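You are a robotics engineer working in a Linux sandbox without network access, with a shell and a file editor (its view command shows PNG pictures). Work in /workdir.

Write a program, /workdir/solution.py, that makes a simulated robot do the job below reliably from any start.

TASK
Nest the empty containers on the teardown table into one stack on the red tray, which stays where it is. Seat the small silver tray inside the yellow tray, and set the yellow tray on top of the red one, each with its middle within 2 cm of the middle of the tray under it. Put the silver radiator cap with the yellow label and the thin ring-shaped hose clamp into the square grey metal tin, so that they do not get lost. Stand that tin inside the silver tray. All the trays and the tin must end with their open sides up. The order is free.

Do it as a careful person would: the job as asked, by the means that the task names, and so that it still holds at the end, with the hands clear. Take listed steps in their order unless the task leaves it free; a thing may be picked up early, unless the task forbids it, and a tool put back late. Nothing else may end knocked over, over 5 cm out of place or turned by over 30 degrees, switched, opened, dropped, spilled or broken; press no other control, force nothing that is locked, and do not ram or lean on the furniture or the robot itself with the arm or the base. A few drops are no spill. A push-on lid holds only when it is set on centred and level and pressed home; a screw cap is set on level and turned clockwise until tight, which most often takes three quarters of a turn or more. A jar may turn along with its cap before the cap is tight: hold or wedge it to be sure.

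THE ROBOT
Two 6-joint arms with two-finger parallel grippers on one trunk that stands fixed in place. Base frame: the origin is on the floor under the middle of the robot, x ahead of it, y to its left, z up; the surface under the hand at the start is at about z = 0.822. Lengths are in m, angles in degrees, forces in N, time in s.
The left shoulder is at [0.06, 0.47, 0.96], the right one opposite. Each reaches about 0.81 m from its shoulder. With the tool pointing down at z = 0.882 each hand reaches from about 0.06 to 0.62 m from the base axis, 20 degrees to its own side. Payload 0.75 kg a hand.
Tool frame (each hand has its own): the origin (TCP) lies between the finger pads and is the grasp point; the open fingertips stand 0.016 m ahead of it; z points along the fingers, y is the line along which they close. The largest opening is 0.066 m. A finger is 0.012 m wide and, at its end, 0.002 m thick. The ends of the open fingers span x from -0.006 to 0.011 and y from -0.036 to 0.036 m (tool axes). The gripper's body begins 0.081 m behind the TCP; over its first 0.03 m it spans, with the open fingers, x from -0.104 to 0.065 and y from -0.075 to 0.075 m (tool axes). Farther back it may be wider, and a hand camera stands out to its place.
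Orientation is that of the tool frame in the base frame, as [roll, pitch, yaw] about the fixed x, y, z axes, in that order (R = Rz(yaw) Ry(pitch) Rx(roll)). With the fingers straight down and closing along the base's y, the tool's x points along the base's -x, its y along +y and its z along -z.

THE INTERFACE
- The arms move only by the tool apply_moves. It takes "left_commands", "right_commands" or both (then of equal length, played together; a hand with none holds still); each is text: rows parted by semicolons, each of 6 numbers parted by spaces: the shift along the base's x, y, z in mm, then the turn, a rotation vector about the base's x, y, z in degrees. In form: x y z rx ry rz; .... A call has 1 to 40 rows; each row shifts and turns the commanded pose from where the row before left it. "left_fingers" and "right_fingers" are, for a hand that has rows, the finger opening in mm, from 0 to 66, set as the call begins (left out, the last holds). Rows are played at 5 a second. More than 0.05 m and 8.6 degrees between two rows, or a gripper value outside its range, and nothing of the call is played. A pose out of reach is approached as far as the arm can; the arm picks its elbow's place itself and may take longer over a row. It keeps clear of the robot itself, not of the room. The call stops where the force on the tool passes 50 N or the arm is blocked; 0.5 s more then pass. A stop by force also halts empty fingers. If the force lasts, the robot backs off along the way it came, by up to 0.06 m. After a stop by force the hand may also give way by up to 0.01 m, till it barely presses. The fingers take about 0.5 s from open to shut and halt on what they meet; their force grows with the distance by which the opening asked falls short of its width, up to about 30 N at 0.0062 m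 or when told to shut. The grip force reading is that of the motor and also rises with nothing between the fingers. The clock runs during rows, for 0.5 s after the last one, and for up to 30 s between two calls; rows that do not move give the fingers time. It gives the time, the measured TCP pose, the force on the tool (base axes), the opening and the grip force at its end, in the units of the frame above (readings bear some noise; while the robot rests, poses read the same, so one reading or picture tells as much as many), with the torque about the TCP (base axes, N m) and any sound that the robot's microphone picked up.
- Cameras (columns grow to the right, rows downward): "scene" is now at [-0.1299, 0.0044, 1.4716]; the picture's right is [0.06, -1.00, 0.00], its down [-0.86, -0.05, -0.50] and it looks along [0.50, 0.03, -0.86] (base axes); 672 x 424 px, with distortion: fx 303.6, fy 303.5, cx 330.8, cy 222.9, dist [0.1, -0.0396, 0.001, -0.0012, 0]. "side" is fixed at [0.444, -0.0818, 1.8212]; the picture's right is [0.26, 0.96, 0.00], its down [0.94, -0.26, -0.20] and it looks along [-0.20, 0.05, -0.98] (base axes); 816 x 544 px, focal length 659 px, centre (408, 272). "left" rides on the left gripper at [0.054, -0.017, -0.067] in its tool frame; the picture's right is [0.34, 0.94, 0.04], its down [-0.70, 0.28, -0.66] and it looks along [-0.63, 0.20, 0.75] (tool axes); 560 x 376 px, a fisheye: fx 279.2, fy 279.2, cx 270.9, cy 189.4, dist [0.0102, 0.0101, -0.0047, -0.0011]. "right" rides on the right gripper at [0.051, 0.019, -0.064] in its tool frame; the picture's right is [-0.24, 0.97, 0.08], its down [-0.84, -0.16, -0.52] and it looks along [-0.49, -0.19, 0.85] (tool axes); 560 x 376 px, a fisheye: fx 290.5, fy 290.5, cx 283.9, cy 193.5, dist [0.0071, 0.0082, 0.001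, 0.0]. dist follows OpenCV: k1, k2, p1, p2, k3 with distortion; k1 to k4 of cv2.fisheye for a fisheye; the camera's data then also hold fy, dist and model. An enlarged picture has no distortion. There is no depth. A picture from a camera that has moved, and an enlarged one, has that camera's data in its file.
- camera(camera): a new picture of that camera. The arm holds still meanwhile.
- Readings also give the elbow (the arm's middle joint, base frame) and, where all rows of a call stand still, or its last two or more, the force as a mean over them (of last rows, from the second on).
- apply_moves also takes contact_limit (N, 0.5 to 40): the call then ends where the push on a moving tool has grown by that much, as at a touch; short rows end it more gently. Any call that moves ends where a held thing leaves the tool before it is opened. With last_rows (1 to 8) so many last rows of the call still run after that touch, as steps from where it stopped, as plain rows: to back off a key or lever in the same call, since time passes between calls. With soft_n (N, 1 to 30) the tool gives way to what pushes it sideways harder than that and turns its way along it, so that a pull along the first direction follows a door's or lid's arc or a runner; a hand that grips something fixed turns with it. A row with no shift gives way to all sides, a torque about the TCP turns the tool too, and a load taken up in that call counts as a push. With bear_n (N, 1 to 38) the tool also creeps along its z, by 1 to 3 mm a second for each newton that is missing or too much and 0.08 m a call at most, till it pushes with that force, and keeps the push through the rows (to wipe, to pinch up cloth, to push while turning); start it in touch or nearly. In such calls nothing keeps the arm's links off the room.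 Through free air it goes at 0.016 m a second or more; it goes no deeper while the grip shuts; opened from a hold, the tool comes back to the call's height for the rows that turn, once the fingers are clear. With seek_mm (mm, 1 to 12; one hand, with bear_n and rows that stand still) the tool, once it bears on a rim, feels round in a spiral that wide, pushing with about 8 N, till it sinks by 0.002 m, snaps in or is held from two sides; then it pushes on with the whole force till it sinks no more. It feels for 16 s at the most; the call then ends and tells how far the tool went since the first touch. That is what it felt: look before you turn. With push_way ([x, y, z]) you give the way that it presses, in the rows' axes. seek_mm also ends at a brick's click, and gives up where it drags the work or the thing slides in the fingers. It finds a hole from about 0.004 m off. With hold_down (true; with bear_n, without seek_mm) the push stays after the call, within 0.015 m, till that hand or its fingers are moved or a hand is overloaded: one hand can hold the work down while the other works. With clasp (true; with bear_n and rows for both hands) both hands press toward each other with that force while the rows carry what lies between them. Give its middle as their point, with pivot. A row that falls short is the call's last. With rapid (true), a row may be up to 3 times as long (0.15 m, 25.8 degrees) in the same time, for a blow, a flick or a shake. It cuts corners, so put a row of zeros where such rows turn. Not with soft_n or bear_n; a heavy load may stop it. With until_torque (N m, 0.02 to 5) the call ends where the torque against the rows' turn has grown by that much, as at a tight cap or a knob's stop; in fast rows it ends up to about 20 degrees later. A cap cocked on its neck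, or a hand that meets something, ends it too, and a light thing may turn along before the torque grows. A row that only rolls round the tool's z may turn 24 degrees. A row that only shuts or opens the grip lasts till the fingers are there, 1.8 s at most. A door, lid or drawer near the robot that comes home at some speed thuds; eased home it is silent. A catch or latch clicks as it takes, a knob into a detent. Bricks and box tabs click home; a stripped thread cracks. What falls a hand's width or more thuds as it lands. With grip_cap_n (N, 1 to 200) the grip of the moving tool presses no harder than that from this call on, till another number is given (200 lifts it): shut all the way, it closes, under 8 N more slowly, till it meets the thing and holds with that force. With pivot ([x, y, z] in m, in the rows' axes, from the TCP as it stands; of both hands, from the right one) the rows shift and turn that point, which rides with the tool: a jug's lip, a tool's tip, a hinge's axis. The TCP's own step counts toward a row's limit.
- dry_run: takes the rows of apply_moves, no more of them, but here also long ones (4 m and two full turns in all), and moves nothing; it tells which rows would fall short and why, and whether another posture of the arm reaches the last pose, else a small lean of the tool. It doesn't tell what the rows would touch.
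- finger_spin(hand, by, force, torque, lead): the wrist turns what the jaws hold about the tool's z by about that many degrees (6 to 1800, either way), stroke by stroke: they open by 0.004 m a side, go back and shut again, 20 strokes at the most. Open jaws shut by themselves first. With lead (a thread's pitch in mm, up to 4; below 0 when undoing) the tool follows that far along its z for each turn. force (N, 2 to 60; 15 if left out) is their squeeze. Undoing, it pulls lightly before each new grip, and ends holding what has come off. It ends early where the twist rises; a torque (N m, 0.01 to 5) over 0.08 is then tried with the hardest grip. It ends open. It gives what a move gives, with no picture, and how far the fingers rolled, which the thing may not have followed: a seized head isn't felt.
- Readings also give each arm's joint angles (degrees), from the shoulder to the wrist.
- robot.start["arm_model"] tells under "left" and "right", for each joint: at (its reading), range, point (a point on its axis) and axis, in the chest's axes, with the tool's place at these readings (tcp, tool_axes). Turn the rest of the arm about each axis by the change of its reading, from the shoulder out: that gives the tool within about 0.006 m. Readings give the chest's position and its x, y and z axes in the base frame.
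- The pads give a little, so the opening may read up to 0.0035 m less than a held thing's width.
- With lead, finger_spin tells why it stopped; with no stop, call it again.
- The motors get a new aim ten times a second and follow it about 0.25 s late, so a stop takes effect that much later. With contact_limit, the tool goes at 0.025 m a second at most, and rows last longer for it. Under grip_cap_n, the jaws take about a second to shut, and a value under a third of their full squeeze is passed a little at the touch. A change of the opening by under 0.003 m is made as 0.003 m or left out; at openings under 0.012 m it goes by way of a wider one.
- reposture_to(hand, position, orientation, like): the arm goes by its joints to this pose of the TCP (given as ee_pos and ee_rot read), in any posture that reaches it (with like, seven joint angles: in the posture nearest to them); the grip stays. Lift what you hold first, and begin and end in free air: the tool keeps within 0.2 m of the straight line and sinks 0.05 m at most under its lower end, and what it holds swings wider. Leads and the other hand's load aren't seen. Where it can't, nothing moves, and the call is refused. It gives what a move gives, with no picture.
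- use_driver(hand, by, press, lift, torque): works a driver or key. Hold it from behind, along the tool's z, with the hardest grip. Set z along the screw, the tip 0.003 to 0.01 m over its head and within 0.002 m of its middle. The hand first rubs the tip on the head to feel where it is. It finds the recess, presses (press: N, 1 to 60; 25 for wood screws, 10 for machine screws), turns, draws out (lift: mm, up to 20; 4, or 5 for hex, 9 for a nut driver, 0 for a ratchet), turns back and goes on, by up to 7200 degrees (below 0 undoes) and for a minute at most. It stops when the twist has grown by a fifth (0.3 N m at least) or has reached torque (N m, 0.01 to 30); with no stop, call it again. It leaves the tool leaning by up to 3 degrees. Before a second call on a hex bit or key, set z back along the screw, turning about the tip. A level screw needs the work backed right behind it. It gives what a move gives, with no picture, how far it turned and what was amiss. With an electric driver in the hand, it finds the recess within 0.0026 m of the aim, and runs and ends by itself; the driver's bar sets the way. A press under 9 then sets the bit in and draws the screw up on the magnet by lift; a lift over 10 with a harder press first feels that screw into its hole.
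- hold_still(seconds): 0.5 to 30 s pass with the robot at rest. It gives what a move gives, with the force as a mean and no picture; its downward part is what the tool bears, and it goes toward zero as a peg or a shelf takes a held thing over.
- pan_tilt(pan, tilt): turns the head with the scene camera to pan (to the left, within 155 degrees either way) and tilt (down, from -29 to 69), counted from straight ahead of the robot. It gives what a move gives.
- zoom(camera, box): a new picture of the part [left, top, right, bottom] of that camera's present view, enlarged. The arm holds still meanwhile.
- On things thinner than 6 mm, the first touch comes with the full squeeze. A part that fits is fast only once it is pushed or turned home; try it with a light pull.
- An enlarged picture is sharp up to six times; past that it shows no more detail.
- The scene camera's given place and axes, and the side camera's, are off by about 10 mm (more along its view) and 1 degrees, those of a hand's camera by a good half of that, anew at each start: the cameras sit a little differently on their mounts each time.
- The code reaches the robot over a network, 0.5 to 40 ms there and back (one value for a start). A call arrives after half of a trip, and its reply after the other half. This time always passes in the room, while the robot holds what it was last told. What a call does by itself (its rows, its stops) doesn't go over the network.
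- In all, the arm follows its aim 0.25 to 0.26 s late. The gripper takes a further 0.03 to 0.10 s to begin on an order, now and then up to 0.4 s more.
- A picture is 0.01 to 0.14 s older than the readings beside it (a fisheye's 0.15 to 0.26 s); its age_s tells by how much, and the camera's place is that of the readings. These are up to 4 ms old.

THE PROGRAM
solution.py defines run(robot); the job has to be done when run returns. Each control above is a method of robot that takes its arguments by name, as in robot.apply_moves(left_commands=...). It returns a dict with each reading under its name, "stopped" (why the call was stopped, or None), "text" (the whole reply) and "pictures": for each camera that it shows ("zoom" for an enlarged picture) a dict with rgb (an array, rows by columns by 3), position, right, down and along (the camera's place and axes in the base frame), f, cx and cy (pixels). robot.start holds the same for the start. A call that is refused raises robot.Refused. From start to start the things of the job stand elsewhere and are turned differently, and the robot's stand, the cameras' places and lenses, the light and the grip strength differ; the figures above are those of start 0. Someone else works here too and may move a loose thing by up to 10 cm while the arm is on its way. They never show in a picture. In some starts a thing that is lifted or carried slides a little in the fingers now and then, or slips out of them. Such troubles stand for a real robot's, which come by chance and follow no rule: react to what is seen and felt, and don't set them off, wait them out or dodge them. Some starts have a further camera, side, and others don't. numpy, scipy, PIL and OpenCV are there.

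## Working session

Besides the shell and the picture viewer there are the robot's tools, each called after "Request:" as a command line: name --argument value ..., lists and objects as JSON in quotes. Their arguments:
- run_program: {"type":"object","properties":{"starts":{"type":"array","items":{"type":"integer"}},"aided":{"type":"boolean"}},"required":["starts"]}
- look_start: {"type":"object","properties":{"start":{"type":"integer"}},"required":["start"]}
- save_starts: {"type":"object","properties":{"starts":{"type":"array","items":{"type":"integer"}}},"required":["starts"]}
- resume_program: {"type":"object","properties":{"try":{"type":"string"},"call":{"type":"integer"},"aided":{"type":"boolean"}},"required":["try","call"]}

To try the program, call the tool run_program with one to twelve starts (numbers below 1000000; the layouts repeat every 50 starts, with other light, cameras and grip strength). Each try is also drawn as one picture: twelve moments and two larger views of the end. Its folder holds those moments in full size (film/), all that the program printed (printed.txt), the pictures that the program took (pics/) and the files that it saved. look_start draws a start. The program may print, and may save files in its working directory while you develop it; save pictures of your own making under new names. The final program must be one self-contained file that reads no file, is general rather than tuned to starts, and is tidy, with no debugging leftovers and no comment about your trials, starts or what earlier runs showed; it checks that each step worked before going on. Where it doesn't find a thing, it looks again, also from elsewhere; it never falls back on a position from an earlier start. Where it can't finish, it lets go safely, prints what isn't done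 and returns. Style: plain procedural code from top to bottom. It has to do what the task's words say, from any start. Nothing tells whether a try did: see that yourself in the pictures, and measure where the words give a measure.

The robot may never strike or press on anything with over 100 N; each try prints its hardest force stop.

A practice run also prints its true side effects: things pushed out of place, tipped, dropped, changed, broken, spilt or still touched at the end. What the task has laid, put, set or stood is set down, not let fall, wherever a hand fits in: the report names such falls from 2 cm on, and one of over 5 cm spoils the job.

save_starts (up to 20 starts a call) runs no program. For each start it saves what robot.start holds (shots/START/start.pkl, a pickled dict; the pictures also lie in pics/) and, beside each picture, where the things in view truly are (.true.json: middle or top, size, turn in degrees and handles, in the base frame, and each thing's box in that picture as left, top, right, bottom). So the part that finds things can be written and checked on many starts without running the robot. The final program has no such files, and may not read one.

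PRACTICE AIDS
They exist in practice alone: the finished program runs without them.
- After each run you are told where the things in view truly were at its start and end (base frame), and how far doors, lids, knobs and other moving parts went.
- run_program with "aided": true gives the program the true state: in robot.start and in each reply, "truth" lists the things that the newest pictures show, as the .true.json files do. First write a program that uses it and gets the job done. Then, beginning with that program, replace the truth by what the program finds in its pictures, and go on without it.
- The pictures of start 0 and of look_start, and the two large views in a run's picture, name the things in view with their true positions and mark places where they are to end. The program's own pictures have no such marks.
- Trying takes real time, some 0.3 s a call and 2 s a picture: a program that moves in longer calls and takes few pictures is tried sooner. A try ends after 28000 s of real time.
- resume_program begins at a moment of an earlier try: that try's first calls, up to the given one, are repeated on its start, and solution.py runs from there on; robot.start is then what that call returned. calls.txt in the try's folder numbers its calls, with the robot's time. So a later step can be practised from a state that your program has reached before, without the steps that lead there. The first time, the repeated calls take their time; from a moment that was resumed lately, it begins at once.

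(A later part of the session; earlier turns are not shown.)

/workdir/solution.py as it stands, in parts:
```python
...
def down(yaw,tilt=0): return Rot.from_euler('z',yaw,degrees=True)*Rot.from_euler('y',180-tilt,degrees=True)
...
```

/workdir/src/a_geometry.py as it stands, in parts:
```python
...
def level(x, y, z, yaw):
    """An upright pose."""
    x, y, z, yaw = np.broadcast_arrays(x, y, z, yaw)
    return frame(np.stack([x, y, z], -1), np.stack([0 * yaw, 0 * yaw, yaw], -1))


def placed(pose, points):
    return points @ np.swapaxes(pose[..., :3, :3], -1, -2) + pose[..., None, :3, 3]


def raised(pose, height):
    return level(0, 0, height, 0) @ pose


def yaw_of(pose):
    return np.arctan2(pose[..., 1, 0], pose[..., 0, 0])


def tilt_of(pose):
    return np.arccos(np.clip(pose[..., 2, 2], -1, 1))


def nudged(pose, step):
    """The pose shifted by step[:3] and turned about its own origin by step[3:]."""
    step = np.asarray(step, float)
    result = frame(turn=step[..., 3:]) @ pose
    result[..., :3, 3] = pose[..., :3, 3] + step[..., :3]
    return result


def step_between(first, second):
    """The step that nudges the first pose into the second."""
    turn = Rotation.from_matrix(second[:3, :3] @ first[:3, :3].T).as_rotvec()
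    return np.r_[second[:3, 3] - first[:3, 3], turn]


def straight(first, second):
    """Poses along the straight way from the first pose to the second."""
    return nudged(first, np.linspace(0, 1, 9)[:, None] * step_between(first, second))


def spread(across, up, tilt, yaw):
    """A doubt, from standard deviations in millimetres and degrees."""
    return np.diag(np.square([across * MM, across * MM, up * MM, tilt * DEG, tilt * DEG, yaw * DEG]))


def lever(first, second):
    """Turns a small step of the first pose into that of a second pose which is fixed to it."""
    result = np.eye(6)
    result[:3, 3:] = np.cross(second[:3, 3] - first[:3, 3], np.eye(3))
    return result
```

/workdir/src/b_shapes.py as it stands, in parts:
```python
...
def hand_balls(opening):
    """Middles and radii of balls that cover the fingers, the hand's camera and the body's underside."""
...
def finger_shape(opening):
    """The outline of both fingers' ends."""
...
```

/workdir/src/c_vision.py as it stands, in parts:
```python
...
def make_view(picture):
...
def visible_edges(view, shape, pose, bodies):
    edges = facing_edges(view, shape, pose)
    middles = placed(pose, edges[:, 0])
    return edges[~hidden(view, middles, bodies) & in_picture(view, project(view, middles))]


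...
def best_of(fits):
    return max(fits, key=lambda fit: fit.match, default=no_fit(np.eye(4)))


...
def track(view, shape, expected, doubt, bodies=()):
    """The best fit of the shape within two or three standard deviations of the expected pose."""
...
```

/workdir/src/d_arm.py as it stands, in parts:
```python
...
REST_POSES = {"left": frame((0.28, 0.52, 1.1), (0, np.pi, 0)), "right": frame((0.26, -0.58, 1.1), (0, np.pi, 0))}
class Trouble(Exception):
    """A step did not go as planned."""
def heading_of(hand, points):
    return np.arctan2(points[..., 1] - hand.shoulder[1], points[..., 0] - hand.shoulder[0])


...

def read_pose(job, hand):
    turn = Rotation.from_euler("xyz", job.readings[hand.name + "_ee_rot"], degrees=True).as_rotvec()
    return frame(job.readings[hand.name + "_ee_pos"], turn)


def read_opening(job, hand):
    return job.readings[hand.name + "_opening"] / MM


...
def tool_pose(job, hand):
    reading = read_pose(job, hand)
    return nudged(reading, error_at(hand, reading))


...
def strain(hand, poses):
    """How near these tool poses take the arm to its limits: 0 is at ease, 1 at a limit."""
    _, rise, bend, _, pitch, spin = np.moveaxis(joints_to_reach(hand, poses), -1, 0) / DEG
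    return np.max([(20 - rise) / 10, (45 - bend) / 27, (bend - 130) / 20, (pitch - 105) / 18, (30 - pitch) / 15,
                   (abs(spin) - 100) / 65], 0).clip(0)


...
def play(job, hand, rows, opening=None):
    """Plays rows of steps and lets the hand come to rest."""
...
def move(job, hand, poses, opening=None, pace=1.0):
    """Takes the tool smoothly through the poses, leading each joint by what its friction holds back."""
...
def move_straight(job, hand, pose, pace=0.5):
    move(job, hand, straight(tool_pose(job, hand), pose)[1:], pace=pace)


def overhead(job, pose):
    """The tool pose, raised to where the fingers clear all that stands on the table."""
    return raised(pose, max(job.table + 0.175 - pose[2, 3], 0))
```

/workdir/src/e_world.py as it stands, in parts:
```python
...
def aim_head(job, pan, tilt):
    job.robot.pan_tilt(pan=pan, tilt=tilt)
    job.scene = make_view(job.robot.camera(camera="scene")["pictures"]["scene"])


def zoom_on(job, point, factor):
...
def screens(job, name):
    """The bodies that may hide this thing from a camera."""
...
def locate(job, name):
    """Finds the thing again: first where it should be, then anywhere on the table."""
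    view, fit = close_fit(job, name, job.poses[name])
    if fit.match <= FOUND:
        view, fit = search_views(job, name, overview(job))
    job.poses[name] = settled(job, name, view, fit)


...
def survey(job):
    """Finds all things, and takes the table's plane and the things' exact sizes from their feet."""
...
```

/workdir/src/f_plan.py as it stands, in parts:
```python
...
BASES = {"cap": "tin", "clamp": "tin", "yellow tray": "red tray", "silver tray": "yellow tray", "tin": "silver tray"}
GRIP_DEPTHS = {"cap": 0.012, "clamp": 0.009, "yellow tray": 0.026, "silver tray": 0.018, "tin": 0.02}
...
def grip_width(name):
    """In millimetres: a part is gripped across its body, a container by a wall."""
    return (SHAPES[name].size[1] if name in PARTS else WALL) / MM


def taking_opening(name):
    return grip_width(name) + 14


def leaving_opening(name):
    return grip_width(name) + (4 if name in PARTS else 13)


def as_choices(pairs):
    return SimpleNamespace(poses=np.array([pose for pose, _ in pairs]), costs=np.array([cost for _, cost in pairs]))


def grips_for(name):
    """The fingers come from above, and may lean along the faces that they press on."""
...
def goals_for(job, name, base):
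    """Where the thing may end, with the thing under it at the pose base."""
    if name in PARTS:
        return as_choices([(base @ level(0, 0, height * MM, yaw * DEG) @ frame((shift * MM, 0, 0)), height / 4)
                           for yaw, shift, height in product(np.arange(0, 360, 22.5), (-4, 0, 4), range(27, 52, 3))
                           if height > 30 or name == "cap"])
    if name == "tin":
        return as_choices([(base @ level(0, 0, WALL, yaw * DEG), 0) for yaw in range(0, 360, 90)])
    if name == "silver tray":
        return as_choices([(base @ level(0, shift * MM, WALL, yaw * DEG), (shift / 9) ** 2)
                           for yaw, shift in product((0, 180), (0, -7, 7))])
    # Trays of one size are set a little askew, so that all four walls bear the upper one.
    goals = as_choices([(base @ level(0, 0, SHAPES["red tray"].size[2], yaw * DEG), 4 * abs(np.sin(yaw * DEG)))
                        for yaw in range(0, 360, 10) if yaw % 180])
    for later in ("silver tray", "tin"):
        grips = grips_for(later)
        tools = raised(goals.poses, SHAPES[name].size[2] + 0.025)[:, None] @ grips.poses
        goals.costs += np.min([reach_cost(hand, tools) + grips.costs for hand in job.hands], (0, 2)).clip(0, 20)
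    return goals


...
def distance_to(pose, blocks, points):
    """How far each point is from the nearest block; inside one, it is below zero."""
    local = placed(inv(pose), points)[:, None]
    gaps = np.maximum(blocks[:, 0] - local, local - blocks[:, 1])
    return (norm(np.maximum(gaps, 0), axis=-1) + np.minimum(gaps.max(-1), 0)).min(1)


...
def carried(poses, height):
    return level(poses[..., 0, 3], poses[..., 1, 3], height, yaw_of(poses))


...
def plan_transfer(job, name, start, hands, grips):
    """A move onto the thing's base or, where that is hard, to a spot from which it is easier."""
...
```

```bash
cd /workdir && python3 - <<'E'
s=open('src/f_plan.py').read()
a=s.index("        return as_choices([(base @ level(0, 0, height * MM"); b=s.index('    if name == "tin":')
s=s[:a]+"        return as_choices([(base @ level(0, 0, 0.045, yaw * DEG), 0) for yaw in np.arange(0, 360, 22.5)])\n"+s[b:]
open('src/f_plan.py','w').write(s)
E
cat > src/g_act.py <<'E'

# ---------------------------------------------------------------------------------------------
# Steering a hand by the cameras
# ---------------------------------------------------------------------------------------------

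def make_hand(start, name):
    """A hand, with its camera's seat measured from how the fingers show in it."""
    shoulder = np.add(start["arm_model"][name]["point"][1], start["chest position"])
    hand = SimpleNamespace(name=name, shoulder=shoulder, ways=np.zeros(6), error=np.zeros(6), error_heading=0.0,
                           doubt=spread(14, 14, 2.5, 3), load=None, grip=None)
    view = make_view(start["pictures"][name])
    view.pose = inv(read_pose(start, hand)) @ view.pose
    fit = track(view, finger_shape(read_opening(start, hand)), np.eye(4), spread(6, 6, 1, 1))
    hand.camera = inv(fit.pose) @ view.pose if fit.match > FOUND else view.pose
    return hand


def correct_hand(job, hand, tool, information):
    reading = read_pose(job.readings, hand)
    hand.error, hand.error_heading = step_between(reading, tool), heading_of(hand, reading[:3, 3])
    hand.doubt = inv(inv(hand.doubt) + information)


def sight_standing(job, hand, view, name, least_match):
    """Corrects the hand by a standing thing that its camera shows; tells whether the thing is there."""
    tool, pose, shape, bodies = tool_pose(job, hand), job.poses[name], SHAPES[name], screens(job, name)
    view.pose = tool @ hand.camera
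    there, back = lever(tool, pose), lever(pose, tool)
    doubt = there @ hand.doubt @ there.T + spread(2, 2, 0.5, 0.5)
    fit = track(view, shape, pose, doubt, bodies)
    if fit.match < least_match:
        return False
    hand.doubt = back @ doubt @ back.T
    correct_hand(job, hand, pose @ inv(fit.pose) @ tool, there.T @ fit.information @ there)
    return True


def sight_load(job, hand, view):
    """Corrects the hand by where the scene camera shows its load."""
    tool = tool_pose(job, hand)
    pose = tool @ inv(hand.grip)
    there = lever(tool, pose)
    fit = track(view, SHAPES[hand.load], pose, there @ hand.doubt @ there.T + spread(1, 1, 0.5, 0.5), screens(job, hand.load))
    if fit.match > FOUND:
        correct_hand(job, hand, fit.pose @ hand.grip, there.T @ fit.information @ there)


def measure_grip(job, hand, view):
    """Measures how the load sits in the fingers; tells whether it was seen."""
    tool = tool_pose(job, hand)
    view.pose, pose = tool @ hand.camera, tool @ inv(hand.grip)
    there = lever(tool, pose)
    fit = best_of([track(view, SHAPES[hand.load], pose, there @ doubt @ there.T, screens(job, hand.load))
                   for doubt in (spread(1.5, 1.5, 1.5, 1.5), spread(3, 4, 5, 5))])
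    if fit.match > 0.35:
        hand.grip = inv(fit.pose) @ tool
    return fit.match > 0.35


def look(job, hand, besides):
    """A view from the hand, after correcting the hand by the containers that stand well in it."""
    view = make_view(job.robot.camera(camera=hand.name)["pictures"][hand.name])
    for name, pose in job.poses.items():
        view.pose = tool_pose(job, hand) @ hand.camera
        if name not in (besides, *PARTS) and len(visible_edges(view, SHAPES[name], pose, screens(job, name))) > 45:
            sight_standing(job, hand, view, name, 0.6)
    return view


def miss_of(pose, wanted):
    return norm((pose - wanted)[:3, 3])


def is_holding(job, hand):
    width, opening = grip_width(hand.load), read_opening(job.readings, hand)
    return 0.3 * width < opening < 1.25 * width + 3


def check_load(job, hand):
    if not is_holding(job, hand):
        raise Trouble(f"the {hand.load} is not between the fingers")


def take(job, name, plan):
    """Comes down on the thing in stages, with a look at each, and grips it."""
    hand, wanted, depth = plan.hand, job.poses[name] @ plan.grip, GRIP_DEPTHS[name]
    move(job, hand, [overhead(job, wanted)], taking_opening(name))
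    for height in (depth + 0.04, depth + 0.008, 0, 0, 0):
        if not sight_standing(job, hand, look(job, hand, name), name, 0.4):
            raise Trouble(f"the {name} is not where it was")
        if miss_of(tool_pose(job, hand), wanted) < 3 * MM:
            break
        move_straight(job, hand, raised(wanted, height))
    if miss_of(tool_pose(job, hand), wanted) > 7 * MM:
        raise Trouble(f"the fingers do not get round the {name}")
    hand.load, hand.grip = name, inv(job.poses.pop(name)) @ tool_pose(job, hand)
    play(job, hand, [], 0)
    check_load(job, hand)


def load_pose(job, hand):
    return tool_pose(job, hand) @ inv(hand.grip)


def lift(job, hand, height):
    move_straight(job, hand, raised(tool_pose(job, hand), height - load_pose(job, hand)[2, 3]))
    check_load(job, hand)
    measure_grip(job, hand, look(job, hand, None))


def look_at_load(job, hand, base):
    """Measures the grip and the hand anew, and makes sure that the base has stayed in its place."""
    check_load(job, hand)
    view = look(job, hand, base)
    measure_grip(job, hand, view)
    seen = base is None
    if hand.load not in PARTS:
        scene = zoom_on(job, load_pose(job, hand)[:3, 3], 0.85 * CLOSE)
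        sight_load(job, hand, scene)
        seen = seen or track(scene, SHAPES[base], job.poses[base], spread(1, 1, 0.3, 0.5), screens(job, base)).match > FOUND
    if base is not None:
        seen |= sight_standing(job, hand, view, base, 0.45) and hand.load in PARTS
    if not seen:
        raise Trouble(f"the {base} is not where it was")


def deepest_goal(job, hand, goal):
    """The pose near the goal at which the fingers bring their part deepest into the tin."""
    tin, balls = job.poses["tin"], hand_balls(leaving_opening(hand.load))
    points = np.r_[placed(hand.grip, balls[balls[:, 2] > -0.035, :3]), SHAPES[hand.load].edges[:, 0]]
    shifts = np.arange(-8, 9, 1.6) * MM
    trials = nudged(goal, [[x, y, 0, 0, 0, yaw * DEG] for x, y, yaw in product(shifts, shifts, (-8, 0, 8))])
    floor = tin[2, 3] + WALL + sum(SHAPES[name].size[2] for name in job.in_tin)
    goal = raised(goal, 0.005)
    for height in np.arange(goal[2, 3], floor, -2 * MM):
        trials[:, 2, 3] = height
        room = distance_to(tin, SHAPES["tin"].blocks[1:], placed(trials, points).reshape(-1, 3)).reshape(len(trials), -1).min(1)
        if room.max() < 0.5 * MM:
            break
        goal = trials[room.argmax()].copy()
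    return goal


def bring(job, plan):
    """Carries the load over its goal and lowers it in stages, with a look at each, till it is down."""
    hand, goal, name = plan.hand, plan.goal, plan.hand.load
    move(job, hand, straight(carried(load_pose(job, hand), plan.height), carried(goal, plan.height)) @ hand.grip, pace=0.7)
    look_at_load(job, hand, plan.base)
    rim = job.poses[plan.base][2, 3] + SHAPES[plan.base].size[2] if plan.base else job.table
    move_straight(job, hand, carried(goal, rim + 0.01) @ hand.grip)
    look_at_load(job, hand, plan.base)
    if name in PARTS:
        goal = deepest_goal(job, hand, goal)
    for _ in range(3):
        entry = carried(goal, min(rim + 0.003, load_pose(job, hand)[2, 3]))
        move(job, hand, straight(entry, raised(goal, 0 if name in PARTS else -0.003)) @ hand.grip, pace=0.25)
        look_at_load(job, hand, plan.base)
        miss = (load_pose(job, hand) - goal)[:3, 3]
        if miss[2] < 4 * MM and norm(miss[:2]) < 8 * MM:
            return
    raise Trouble(f"the {name} does not go down to its place")


def let_go(job, hand):
    """Opens the fingers a little and draws the hand straight up."""
    opening = None
    if hand.load:
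        opening = max(leaving_opening(hand.load), min(read_opening(job.readings, hand) + 4, 66))
        job.poses[hand.load], hand.load = load_pose(job, hand), None
    play(job, hand, [], opening)
    move_straight(job, hand, overhead(job, tool_pose(job, hand)))


def rest(job, hand):
    move(job, hand, [REST_POSES[hand.name]])


def transfer(job, name):
    """Moves the thing onto its base, or a stage toward it."""
    plan = plan_transfer(job, name, job.poses[name], job.hands, grips_for(name))
    hand = plan.hand
    try:
        take(job, name, plan)
        lift(job, hand, plan.height)
        bring(job, plan)
    finally:
        let_go(job, hand)
        if name in PARTS:
            look(job, hand, None)
        rest(job, hand)
    if name in PARTS and plan.base:
        job.in_tin.append(name)
        del job.poses[name]

E
cat > src/h_run.py <<'E'

# ---------------------------------------------------------------------------------------------
# The job
# ---------------------------------------------------------------------------------------------

def is_done(job, name):
    if name in PARTS:
        return name in job.in_tin
    seat = inv(job.poses[BASES[name]]) @ job.poses[name]
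    height = SHAPES["red tray"].size[2] if name == "yellow tray" else WALL
    return norm(seat[:2, 3]) < (0.03 if name == "tin" else 0.016) and abs(seat[2, 3] - height) < 5 * MM and tilt_of(seat) < 3 * DEG


def run(robot):
    job = SimpleNamespace(robot=robot, readings=dict(robot.start), poses={}, in_tin=[], table=0.822, levelling=np.eye(4),
                          hands=[make_hand(robot.start, name) for name in ("left", "right")])
    for hand in job.hands:
        rest(job, hand)
    aim_head(job, 0, 50)
    survey(job)
    resting, job.readings = job.readings, robot.start
    for hand in job.hands:
        view = make_view(robot.start["pictures"][hand.name])
        for name in ("red tray", "yellow tray", "silver tray", "tin"):
            sight_standing(job, hand, view, name, 0.6)
    job.readings = resting
    for _ in range(12):
        pending = [name for name in BASES if not is_done(job, name)]
        if not pending:
            return
        try:
            transfer(job, pending[0])
        except Trouble as trouble:
            print(trouble)
        for name in SHAPES:
            if name in job.poses:
                locate(job, name)
E
sed -i 's/def read_pose(job, hand)/def read_pose(readings, hand)/; s/def read_opening(job, hand)/def read_opening(readings, hand)/; s/job.readings\[hand.name/readings[hand.name/g' src/d_arm.py
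sed -i 's/read_pose(job, hand)/read_pose(job.readings, hand)/; s/read_opening(job, hand)/read_opening(job.readings, hand)/' src/*.py
cat > trace.py <<'E'

# ===== practice tracing (not part of the final program) =====
import pickle as _pk, time as _tm, traceback as _tb
np.set_printoptions(precision=1,suppress=True,linewidth=220,floatmode='fixed')
_U=np.r_[[1/MM]*3,[1/DEG]*3]; _D=SimpleNamespace(rec=[],fits=[],T={},n=0,tag='',job=None,last=None)
_NM={'parts tray':'red tray','sorting tray':'yellow tray','bolt tray':'silver tray','screw tin':'tin','radiator cap':'cap','hose clamp':'clamp'}
class _Rec:
    def __init__(s,r): s.r=r; s.start=r.start; s.Refused=r.Refused
    def __getattr__(s,k):
        def f(**a):
            _D.n+=1
            try: o=getattr(s.r,k)(**a)
            except s.Refused as e: _D.rec.append((k,a,str(e))); print('    REFUSED',k,e); raise
            _D.rec.append((k,a,{**o,'pictures':{c:{**p,'rgb':None} for c,p in o.get('pictures',{}).items()}}))
            for t in o.get('truth',[]) or []:
                if t['name'] in _NM: _D.T[_NM[t['name']]]=t
            if k=='apply_moves':
                x=o['text'].split('head pan')[-1].split('\n',1)[1:]
                if x and x[0].strip() or o['stopped']: print('    TEXT',_D.n,o['stopped'],x)
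            return o
        return f
def _wrap(name,after=None,before=None):
    g=globals(); f=g[name]
    def w(*a,**k):
        c=before(*a,**k) if before else None
        r=f(*a,**k)
        if after: after(r,c,*a,**k)
        return r
    g[name]=w
def _mv(r,c,p): r.n=_D.n
_wrap('make_view',_mv)
def _tr(r,c,view,shape,expected,doubt,bodies=()):
    nm=next((n for n in SHAPES if SHAPES[n] is shape),'other'); ne=len(visible_edges(view,shape,r.pose,bodies))
    _D.last='m%.2f n%d'%(r.match,ne); _D.fits.append(dict(n=view.n,cam=view.pose.copy(),name=nm,pose=r.pose,expected=expected,match=r.match,bodies=[(p,np.float32(b),m) for p,b,m in bodies]))
_wrap('track',_tr)
_tp=lambda job,hand,*a,**k: tool_pose(job,hand)
_wrap('sight_standing',lambda r,c,job,hand,view,name,*a: print('    #%d sight'%view.n,name[:6].ljust(6),_D.last,'ok' if r else 'NO',step_between(c,tool_pose(job,hand))*_U,'err',hand.error*_U),_tp)
_wrap('sight_load',lambda r,c,job,hand,view: print('    #%d scene load '%view.n,_D.last,step_between(c,tool_pose(job,hand))*_U,'err',hand.error*_U),_tp)
_wrap('measure_grip',lambda r,c,job,hand,view: print('    #%d grip       '%view.n,_D.last,r,step_between(c,load_pose(job,hand))*_U,'open %.1f'%read_opening(job.readings,hand)),lambda job,hand,view: load_pose(job,hand))
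_wrap('move',lambda r,c,job,hand,poses,*a,**k: print('   #%d move'%_D.n,hand.name,(poses[-1]-c)[:3,3]/MM,'miss',step_between(poses[-1],tool_pose(job,hand))*_U,'strain %.2f'%strain(hand,np.array(poses)).max()),_tp)
def _pl(p,c,job,name,*a,**k): print('PLAN',name,p.hand.name,'->',p.base,'lean %.0f cost %.1f carry %.0f'%(180-tilt_of(p.grip)/DEG,p.cost,(p.height-job.table)/MM),'grip',p.grip[:3,3]/MM,'goal',p.goal[:3,3]/MM,'yaw %.0f'%(yaw_of(p.goal)/DEG),'%.0fs'%(_tm.process_time()-c))
_wrap('plan_transfer',_pl,lambda *a,**k:_tm.process_time())
_wrap('close_fit',lambda r,c,job,name,guess: print('  #%d fit'%_D.n,name.ljust(11),'m%.2f'%r[1].match,r[1].pose[:3,3]/MM,'yaw %.1f tilt %.1f'%(yaw_of(r[1].pose)/DEG,tilt_of(r[1].pose)/DEG),'from guess',step_between(guess,r[1].pose)*_U))
def _ll(r,c,job,hand,base):
    if base:
        e=step_between(job.poses[base],load_pose(job,hand)); x=''
        if base in _D.T and hand.load in _D.T:
            a,b=_D.T[hand.load],_D.T[base]; x=('TRUE',(np.array(a['centre'])-b['centre']-UP*(a['size'][2]-b['size'][2])/2)/MM,'tilt',a['tilt'])
        print('    load over base',e[:3]/MM,'tilt %.1f'%(tilt_of(load_pose(job,hand))/DEG),*x)
_wrap('look_at_load',_ll)
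_run=run
def run(robot):
    t=_tm.process_time()
    try: _run(_Rec(robot))
    except Exception: print('CRASH',_tb.format_exc())
    print('calls',_D.n,'pictures',sum(k in('camera','zoom') for k,_,_ in _D.rec),'cpu %.0f'%(_tm.process_time()-t))
    if not hasattr(robot,'replay'): _pk.dump(dict(start=robot.start,rec=_D.rec,fits=_D.fits),open('log.pkl','wb'))
E
cat > build.sh <<'E'
cd /workdir; cat src/*.py > solution.py; [ "$1" = final ] || cat trace.py >> solution.py; python3 -c "import solution" && wc -l solution.py
E
sh build.sh
```

```text
1150 solution.py
```

Request:
run_program --starts '[1,11]' --aided true

```text
start 1: the program ran to its end; ended at 376 s after 156 calls; force stops 0; side effects: none; picture: runs/007_start1/film.png
truly, at the start (base frame, m): bolt tray middle [0.351, 0.022, 0.826], turned -89.0 degrees; sorting tray middle [0.496, 0.112, 0.832], turned -86.0 degrees; parts tray middle [0.496, -0.112, 0.832], turned 91.0 degrees; radiator cap middle [0.322, -0.26, 0.825], turned -102.0 degrees; screw tin middle [0.532, -0.303, 0.847], turned 158.0 degrees; hose clamp middle [0.349, -0.103, 0.818], turned 24.0 degrees; fitted oil filter middle [0.673, -0.242, 0.903], turned -96.0 degrees
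truly, at the end (base frame, m): bolt tray middle [0.505, -0.115, 0.87], turned -99.0 degrees; sorting tray middle [0.5, -0.114, 0.872], turned -99.0 degrees; parts tray middle [0.496, -0.112, 0.832], turned 91.0 degrees; radiator cap middle [0.502, -0.123, 0.877], turned -54.0 degrees; screw tin middle [0.51, -0.119, 0.895], turned 170.0 degrees; hose clamp middle [0.53, -0.109, 0.884], turned 30.0 degrees; camshaft middle [0.32, -0.808, 0.837], turned -92.0 degrees; wiring harness middle [0.369, -0.846, 0.85], turned -91.0 degrees; valve spring middle [0.58, 0.42, 0.838], turned -125.0 degrees; rocker arm middle [0.607, 0.496, 0.823], turned -117.0 degrees
-1.3   1.6 -33.6] miss [-1.9 -0.3 -0.0  0.2  0.2 -0.2] strain 0.00
    #134 sight tin    m0.71 n41 ok [ 0.6 -1.4  0.3  0.2  0.0 -0.3] err [ 4.3 -8.9  1.9  4.3  0.2 -3.6]
   #135 move right [  1.3   1.8 -28.3] miss [-1.3 -1.1 -0.6 -0.4  0.3 -0.1] strain 0.00
    #136 sight tin    m0.68 n38 ok [-0.3 -0.3 -0.3 -0.0 -0.1 -0.3] err [ 4.0 -9.3  1.6  4.2  0.1 -3.9]
   #138 move right [  0.0   0.0 104.8] miss [ 1.0  3.8 -4.4 -0.0  0.7  0.3] strain 0.00
    #139 grip        m0.66 n40 True [-1.0 -2.6 -0.5 -0.6  0.5 -0.8] open 3.3
   #140 move right [-16.7 180.2   4.5] miss [ 1.8 -3.1 -3.6 -0.5  0.2 -0.2] strain 0.00
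    #141 grip        m0.62 n43 True [ 1.2 -1.3 -5.2 -0.9 -0.7 -0.3] open 3.3
    #142 scene load  m0.71 n62 [-4.2  2.7  2.2  0.3 -0.9  1.7] err [-0.2 -6.5  3.7  4.2  0.6 -2.2]
    #141 sight silver m0.84 n20 ok [-1.3 -0.3 -1.1  0.1  0.1  0.2] err [-1.5 -6.8  2.6  4.3  0.7 -2.0]
    load over base [-2.8 -1.8 53.1] tilt 1.6 TRUE [-2.0 -1.0 52.0] tilt 1
   #143 move right [  3.5   0.8 -15.5] miss [ 0.6  1.7  1.5  0.1 -0.3  0.1] strain 0.00
    #144 grip        m0.63 n42 True [-1.1  0.7 -0.3  0.5  0.8  0.2] open 3.3
    #145 scene load  m0.57 n63 [ 1.6  0.1  1.8 -0.3 -1.1 -0.1] err [ 0.1 -6.7  4.4  4.0 -0.4 -2.1]
    #144 sight silver m0.82 n20 ok [-2.2 -0.1 -2.4  0.2  0.4  0.2] err [-2.1 -6.8  2.0  4.3  0.1 -1.9]
    load over base [-0.0  2.5 38.7] tilt 0.6 TRUE [ 2.0  1.0 39.0] tilt 2
   #146 move right [  0.0  -1.7 -37.3] miss [ 1.0 -3.1  2.5  0.3 -0.7 -0.1] strain 0.00
    #147 grip        m0.66 n42 True [ 0.9  0.1 -0.0 -0.0 -0.9  0.3] open 3.3
    #148 scene load  m0.70 n47 [ 2.0 -0.3  2.4 -0.1  0.5 -0.8] err [-0.2 -7.1  4.5  4.1  0.5 -2.8]
    #147 sight silver m0.84 n15 ok [0.3 0.6 0.1 0.0 0.1 0.2] err [ 0.1 -6.5  4.6  4.2  0.7 -2.5]
    load over base [ 4.7 -2.5  6.2] tilt 1.0 TRUE [ 5.0 -4.0  4.0] tilt 0
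   #150 move right [ 0.0  0.0 54.0] miss [-0.2  1.2 -1.0 -0.1  0.5 -0.0] strain 0.00
   #152 move right [-244.2 -419.9  111.7] miss [ 2.1  1.0 14.4  2.0 -0.6 -0.2] strain 0.00
  #153 fit red tray    m0.85 [ 501.9 -119.2  813.5] yaw 91.2 tilt 0.7 from guess [-0.1 -0.1 -0.7 -0.2  0.7 -0.1]
  #154 fit yellow tray m0.89 [ 504.3 -120.4  855.2] yaw 81.1 tilt 0.6 from guess [-1.1  0.1  0.9 -0.2  0.5 -0.1]
  #155 fit silver tray m0.72 [ 509.4 -121.7  859.0] yaw 80.5 tilt 0.1 from guess [ 0.5 -0.0  0.7 -0.0 -0.1 -0.1]
  #156 fit tin         m0.69 [ 512.8 -124.8  862.8] yaw 79.9 tilt 1.0 from guess [-0.9 -0.6 -1.8  0.1  1.9 -0.3]
calls 156 pictures 83 cpu 87

start 11: the program ran to its end; ended at 365 s after 156 calls; force stops 0; side effects: none; picture: runs/007_start11/film.png
truly, at the start (base frame, m): bolt tray middle [0.303, 0.147, 0.826], turned -90.0 degrees; sorting tray middle [0.447, 0.272, 0.832], turned -95.0 degrees; parts tray middle [0.42, -0.074, 0.832], turned 64.0 degrees; radiator cap middle [0.377, -0.373, 0.825], turned 88.0 degrees; screw tin middle [0.375, -0.278, 0.847], turned 75.0 degrees; hose clamp middle [0.288, -0.049, 0.818], turned 36.0 degrees; fitted oil filter middle [0.613, -0.215, 0.903], turned -108.0 degrees; oil filter housing middle [0.613, -0.215, 0.835], turned -108.0 degrees; piston tray middle [0.595, 0.185, 0.827], turned -100.0 degrees
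truly, at the end (base frame, m): bolt tray middle [0.42, -0.073, 0.87], turned -106.0 degrees; sorting tray middle [0.421, -0.074, 0.872], turned -106.0 degrees; parts tray middle [0.42, -0.074, 0.832], turned 64.0 degrees; radiator cap middle [0.422, -0.078, 0.877], turned 118.0 degrees; screw tin middle [0.421, -0.076, 0.895], turned 74.0 degrees; hose clamp middle [0.419, -0.07, 0.894], turned 28.0 degrees; camshaft middle [0.286, -0.796, 0.837], turned -90.0 degrees; wiring harness middle [0.336, -0.833, 0.85], turned -90.0 degrees; valve spring middle [0.525, 0.425, 0.838], turned 165.0 degrees; rocker arm middle [0.54, 0.522, 0.823], turned -90.0 degrees; timing cover middle [0.496, -0.807, 0.858], turned -110.0 degrees; relay middle [0.583, 0.398, 0.831], turned 166.0 degrees; wiring harness middle [0.611, -0.577, 0.84], turned -24.0 degrees; flange bolt middle [0.597, 0.549, 0.819], turned -176.0 degrees; flange bolt middle [0.62, 0.491, 0.819], turned -24.0 degrees; valve lifter middle [0.574, 0.671, 0.825], turned 47.0 degrees
.6 -0.1  0.1 -0.2] strain 0.00
    #134 sight tin    m0.71 n75 ok [-0.1 -0.6 -0.2  0.1 -0.0  0.2] err [-14.6  14.5 -12.9  -1.7  -1.4   3.9]
   #135 move right [  0.7   0.7 -28.4] miss [ 0.0  1.3 -1.2  0.4  0.2  0.3] strain 0.00
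    #136 sight tin    m0.70 n77 ok [-0.1 -0.8 -0.4  0.2  0.0  0.1] err [-14.8  13.7 -13.3  -1.5  -1.4   4.0]
   #138 move right [  0.0   0.0 104.9] miss [-0.3 -0.3 -2.7 -0.7  0.6  0.0] strain 0.00
    #139 grip        m0.64 n71 True [ 0.1  1.1  0.5 -0.4  0.2  0.3] open 3.0
   #140 move right [ 45.3 204.8   1.9] miss [ 0.3 -1.6 -7.7 -1.0 -0.3 -0.2] strain 0.00
    #141 grip        m0.70 n70 True [ 0.0 -0.2  0.9  0.5 -0.3  0.0] open 3.0
    #142 scene load  m0.71 n68 [-1.4  1.7 -0.1  0.7 -0.8 -0.7] err [-16.1  15.4 -13.4  -0.3  -2.6   3.3]
    #141 sight silver m0.81 n26 ok [-2.5  0.6  0.4  0.0 -0.1 -0.2] err [-18.7  15.9 -13.0  -0.3  -2.7   3.0]
    load over base [-1.6 -0.1 54.2] tilt 1.4 TRUE [-1.0 -1.0 53.0] tilt 1
   #143 move right [  3.9   0.2 -15.8] miss [ 2.2  1.5  2.8  0.6 -0.2 -0.1] strain 0.00
    #144 grip        m0.66 n71 True [ 0.6  1.2 -0.5  1.2 -0.5  0.2] open 3.0
    #145 scene load  m0.61 n64 [ 1.4 -0.4  3.0 -1.3 -1.1 -0.1] err [-17.3  15.5 -10.0  -1.7  -3.7   2.9]
    #144 sight silver m0.83 n27 ok [-2.2  2.8 -0.6  0.1  0.0  0.2] err [-19.5  18.4 -10.6  -1.6  -3.7   3.2]
    load over base [ 3.2  4.5 42.4] tilt 1.8 TRUE [ 4.0  1.0 40.0] tilt 1
   #146 move right [ -1.5  -3.8 -40.8] miss [-0.7  0.1  5.1  0.0  0.1 -0.1] strain 0.00
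    #147 grip        m0.63 n71 True [ 1.9 -1.4  1.0 -1.3 -2.2 -0.1] open 3.0
    #148 scene load  m0.64 n49 [ 1.7 -2.8 -1.0  0.8  0.1 -0.0] err [-17.8  15.6 -11.7  -0.7  -3.6   3.1]
    #147 sight silver m0.87 n31 ok [-0.8  1.0 -0.2  0.1  0.3  0.2] err [-18.6  16.5 -11.8  -0.6  -3.3   3.4]
    load over base [ 1.3 -2.1  6.4] tilt 1.7 TRUE [ 0.0 -3.0  4.0] tilt 0
   #150 move right [ 0.0  0.0 66.1] miss [ 2.1  0.4  0.5 -0.5  0.0  0.0] strain 0.00
   #152 move right [-136.5 -480.0  125.5] miss [0.2 0.8 9.2 2.3 0.4 0.1] strain 0.00
  #153 fit red tray    m0.86 [402.1 -60.2 798.7] yaw 64.0 tilt 1.3 from guess [-0.8  0.3 -0.2  0.5  1.2  0.0]
  #154 fit yellow tray m0.88 [402.5 -60.8 840.2] yaw 74.1 tilt 1.3 from guess [-1.8  0.4  1.3  0.4  1.2  0.1]
  #155 fit silver tray m0.76 [404.1 -60.1 840.7] yaw 74.4 tilt 0.6 from guess [ 2.4 -0.1 -2.2  0.4  0.4  0.1]
  #156 fit tin         m0.68 [403.3 -62.5 847.2] yaw 74.3 tilt 0.2 from guess [ 0.3 -0.5 -2.1  0.2  1.7 -0.0]
calls 156 pictures 84 cpu 88
```

View /workdir/runs/007_start1/film.png

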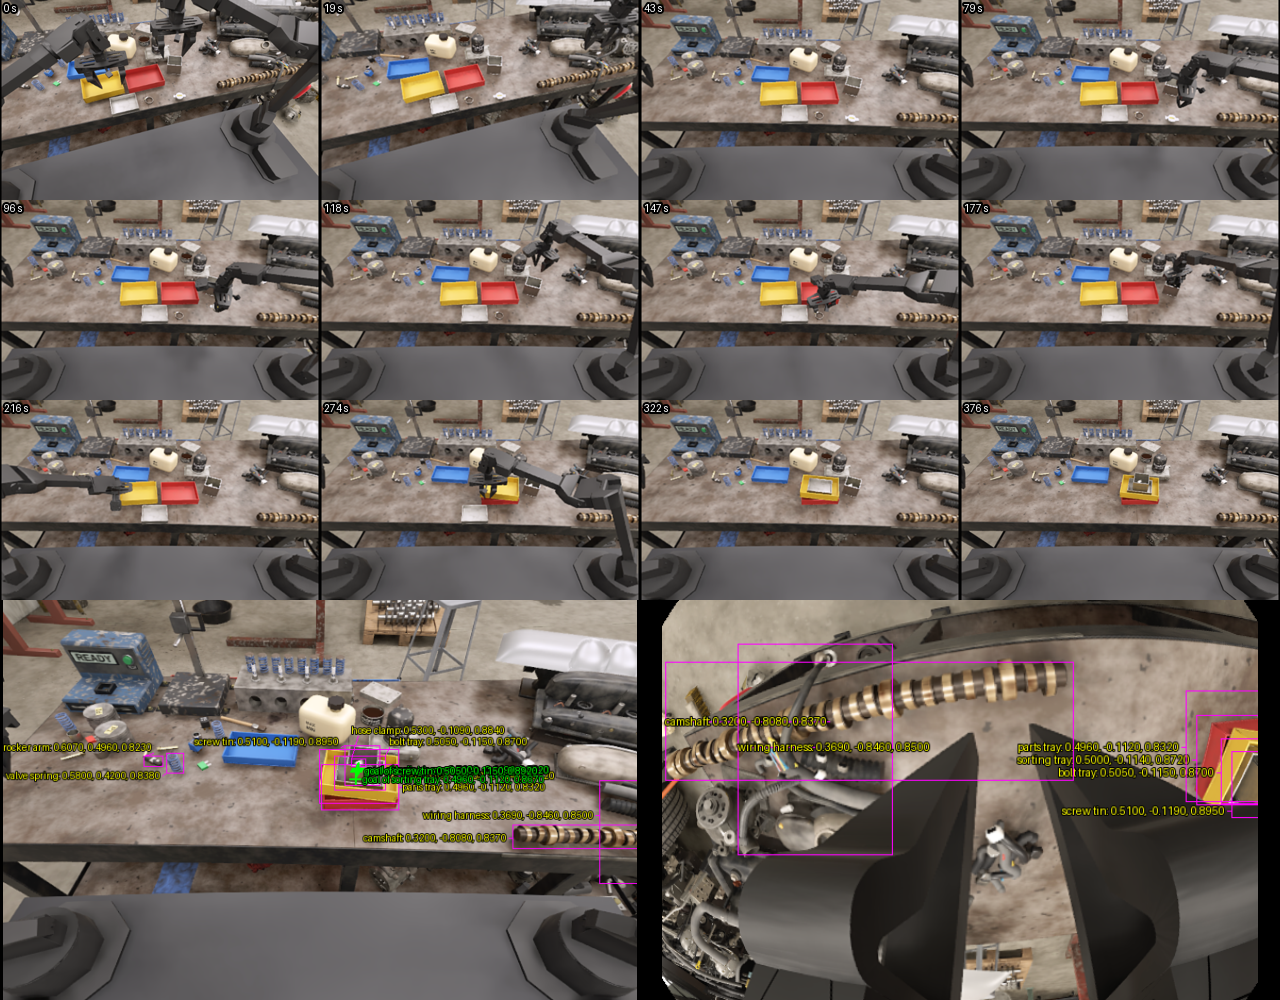

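```bash
cd /workdir; grep -v "sight \(red\|yel\|sil\)" runs/007_start1/printed.txt | cut -c1-125 | sed 's/ err .*//' | head -64
```

```text
   #2 move left [ -7.4 480.4  33.2] miss [ 1.4  1.7  7.3 -1.5  0.2  0.0] strain 0.00
   #3 move right [ -39.2 -388.4  -36.0] miss [ 0.8 -0.3  2.6  1.5  0.4 -0.0] strain 0.00
  #9 fit red tray    m0.88 [ 500.1 -119.0  816.3] yaw 91.0 tilt 0.3 from guess [-1.1  0.1  0.9  0.0  0.2 -0.0]
  #10 fit yellow tray m0.90 [500.9 105.1 815.6] yaw 94.3 tilt 0.1 from guess [-0.0 -0.2 -0.3 -0.0  0.1  0.0]
  #11 fit silver tray m0.75 [356.4  15.3 813.5] yaw 90.5 tilt 0.7 from guess [ 0.8 -0.2 -1.6 -0.1  0.2 -0.0]
  #12 fit tin         m0.63 [ 539.1 -311.5  814.7] yaw 67.6 tilt 0.9 from guess [-0.3 -0.6 -0.1 -0.1  0.2 -0.2]
  #13 fit cap         m0.85 [ 327.1 -266.6  813.1] yaw 78.0 tilt 0.8 from guess [ 1.8 -1.5 -3.0 -0.2 -0.3 -0.1]
  #14 fit clamp       m0.77 [ 351.4 -111.0  812.3] yaw 23.4 tilt 1.2 from guess [ 2.5 -0.9 -4.1 -0.2 -0.8 -1.3]
    #14 sight tin    m0.00 n0 NO [0.0 0.0 0.0 0.0 0.0 0.0]
    #14 sight tin    m0.67 n93 ok [ 1.7 -3.5 -0.1  0.3  0.2  0.1]
PLAN cap right -> tin lean 0 cost 0.1 carry 95 grip [ 4.4  0.0 30.0] goal [ 538.9 -311.4  859.2] yaw 113 0s
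   #15 move right [  65.5  323.3 -118.3] miss [-3.2 -1.2 -4.6 -0.0 -0.0  0.2] strain 0.00
    #16 sight tin    m0.68 n99 ok [ 1.1  0.4  1.6  0.0  0.2 -0.3]
    #16 sight cap    m0.78 n63 ok [ 0.2  0.3 -1.9 -0.0 -0.1  0.1]
   #17 move right [  4.3  -1.7 -86.5] miss [ 0.4 -0.2  1.7 -0.0  0.2 -0.1] strain 0.00
    #18 sight cap    m0.79 n62 ok [ 1.5 -1.5 -1.6  0.4  0.1 -1.0]
   #19 move right [ -1.9   1.6 -32.2] miss [-0.6 -0.8  0.9  0.1 -0.3  0.1] strain 0.00
    #20 sight cap    m0.74 n63 ok [ 0.2 -0.3 -0.3 -0.2  0.0 -0.4]
   #21 move right [  0.4   1.1 -20.6] miss [-1.4 -0.5 -1.7  0.1  0.5 -0.1] strain 0.00
    #22 sight cap    m0.70 n62 ok [ 0.3 -0.0  0.5 -0.3 -0.2 -0.2]
   #24 move right [ 0.0  0.0 95.4] miss [ 0.1 -1.1 -1.0 -0.4  0.3 -0.3] strain 0.00
    #25 sight tin    m0.56 n70 NO [0.0 0.0 0.0 0.0 0.0 0.0]
    #25 grip        m0.69 n62 True [-1.1  0.5  0.7  0.3  0.4 -0.2] open 43.9
   #26 move right [212.7 -44.1   0.5] miss [-0.2  2.3 -6.9  1.1  1.3  0.1] strain 0.00
    #27 grip        m0.68 n62 True [-0.1  0.2 -0.2  0.1  0.3  0.3] open 43.9
    #27 sight tin    m0.74 n34 ok [ 3.2 -2.6  0.3 -0.0 -0.2  0.5]
    load over base [ 2.4  0.5 87.9] tilt 1.8 TRUE [ 4.0  0.0 88.0] tilt 2
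   #28 move right [-3.1  0.1 -8.0] miss [ 2.0 -0.1  0.5 -0.3  0.2  0.3] strain 0.00
    #29 grip        m0.70 n62 True [-0.1  0.2 -0.2  0.1  0.0  0.1] open 43.9
    #29 sight tin    m0.73 n33 ok [ 0.2 -0.1 -0.2  0.0  0.0 -0.1]
    load over base [ 2.0 -0.1 80.1] tilt 0.2 TRUE [ 3.0  0.0 80.0] tilt 1
   #30 move right [ -2.1   0.1 -50.1] miss [-2.4  0.4  1.7 -0.0 -0.2 -0.1] strain 0.00
    #31 grip        m0.75 n62 True [-1.5 -0.8 -1.3 -1.8  4.4 -0.6] open 43.6
    #31 sight tin    m0.60 n40 ok [ 0.8 -0.4  1.0 -0.4  0.3 -0.5]
    load over base [-3.3 -0.9 31.4] tilt 5.1 TRUE [-2.0 -1.0 30.0] tilt 5
   #33 move right [  0.0   0.0 113.9] miss [ 1.8  2.0 -2.7  0.1  0.1  0.2] strain 0.00
    #34 sight tin    m0.76 n59 ok [ 5.1 -0.7 -0.9 -0.1  0.3  0.8]
   #36 move right [-279.8 -272.6  113.7] miss [ 2.3  0.2 11.9 -1.3  0.9 -0.3] strain 0.00
  #37 fit red tray    m0.88 [ 501.2 -119.2  814.3] yaw 91.0 tilt 0.8 from guess [-0.1  0.0  0.1 -0.4  0.7  0.0]
  #38 fit yellow tray m0.89 [501.2 105.1 814.2] yaw 94.3 tilt 0.7 from guess [-0.0  0.0 -0.0 -0.2  0.6 -0.0]
  #39 fit silver tray m0.75 [356.1  15.3 814.3] yaw 90.5 tilt 0.2 from guess [-0.0  0.0  0.0  0.1 -0.1  0.0]
  #40 fit tin         m0.66 [ 534.3 -308.9  816.0] yaw 66.7 tilt 0.2 from guess [-4.5  2.5  1.7 -0.1 -0.1 -0.9]
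  #41 fit clamp       m0.77 [ 350.8 -110.9  813.9] yaw 23.4 tilt 0.7 from guess [ 0.2 -0.1 -0.3 -0.3 -0.7 -0.0]
PLAN clamp right -> tin lean 7 cost 0.6 carry 95 grip [ 2.4  0.0 19.4] goal [ 536.0 -309.6  859.2] yaw 22 0s
   #43 move right [  90.3  470.0 -122.6] miss [ 0.1 -2.0 -8.2 -1.4  0.2 -0.2] strain 0.00
    #44 sight clamp  m0.71 n69 ok [ 0.4 -0.4 -0.2  0.1 -0.1 -0.1]
   #45 move right [  5.6  -0.3 -98.2] miss [-2.2 -1.8 -0.3  0.4  0.2 -0.4] strain 0.00
    #46 sight clamp  m0.72 n70 ok [ 1.1  0.9 -1.2 -0.3  0.1 -0.3]
   #47 move right [  0.3   2.2 -31.3] miss [-0.3 -0.7  1.8 -0.2 -0.1  0.4] strain 0.00
    #48 sight clamp  m0.70 n70 ok [ 0.4 -0.5  0.3 -0.2  0.1 -0.7]
   #49 move right [ -0.1   1.2 -19.1] miss [-0.7  0.6  0.2 -0.2 -0.0  0.2] strain 0.00
    #50 sight clamp  m0.62 n69 ok [ 0.3 -0.1  0.1 -0.2 -0.0 -0.1]
   #52 move right [ 0.0  0.0 95.1] miss [-0.9  1.2 -2.6 -0.1  0.5  0.1] strain 0.00
    #53 grip        m0.61 n69 True [ 0.0  0.5  0.2  0.2 -0.1  0.4] open 38.0
   #54 move right [ 188.5 -202.2    1.4] miss [-0.4  0.5 -1.8  0.7  0.5 -0.2] strain 0.00
    #55 grip        m0.59 n69 True [-0.1 -0.1  0.2 -0.3  0.0  2.4] open 38.0
    #55 sight tin    m0.62 n42 ok [ 3.9 -1.6 -0.7  0.2 -0.5  0.4]
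    load over base [ 3.5 -0.9 92.4] tilt 0.6 TRUE [ 7.0  0.0 93.0] tilt 1
   #56 move right [ -3.4   1.0 -12.4] miss [ 0.8  0.3 -0.8 -0.1 -0.1 -0.0] strain 0.00
    #57 grip        m0.57 n69 True [ 0.1 -0.0 -0.1  0.0  0.0 -2.0] open 38.0
    #57 sight tin    m0.62 n52 ok [ 0.5 -0.5 -0.8  0.1  0.5 -0.1]
    load over base [ 1.3 -0.2 78.3] tilt 0.4 TRUE [ 5.0  1.0 79.0] tilt 1
   #58 move right [  1.8   0.3 -42.3] miss [-0.1 -2.1  3.2 -0.1  0.2 -0.4] strain 0.00
    #59 grip        m0.61 n69 True [ 0.0  0.1 -0.1  0.1  0.3 -0.3] open 38.0
```

```bash
cd /workdir && python3 - <<'E'
s=open('trace.py').read()
s=s.replace("class _Rec:","""_print=print; _out=[]
def print(*a):
    t=' '.join(map(str,a)); _out.append(t)
    if not t.startswith((' ','PLAN')): _print(t)
class _Rec:""")
s=s.replace("    if not hasattr(robot,'replay'): _pk","    open('trace.txt','w').write('\\n'.join(_out)+'\\n')\n    if not hasattr(robot,'replay'): _pk")
open('trace.py','w').write(s)
E
sh build.sh; ls runs/007_start1 runs/007_start1/film; head -5 runs/007_start1/calls.txt | cut -c1-200; du -sh runs/007_start1; df -h /workdir | tail -1
```

```text
1155 solution.py
runs/007_start1:
calls.txt
film
film.png
pics
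printed.txt
solution.py

runs/007_start1/film:
00_0s.png
01_19s.png
02_43s.png
03_79s.png
04_96s.png
05_118s.png
06_147s.png
07_177s.png
08_216s.png
09_274s.png
10_322s.png
11_376s.png
1 5.6 s apply_moves
2 10.9 s apply_moves
3 19.3 s apply_moves
4 20.4 s pan_tilt
5 20.5 s camera
38M	runs/007_start1
/dev/vda        252G  2.1G   80G   3% /
```

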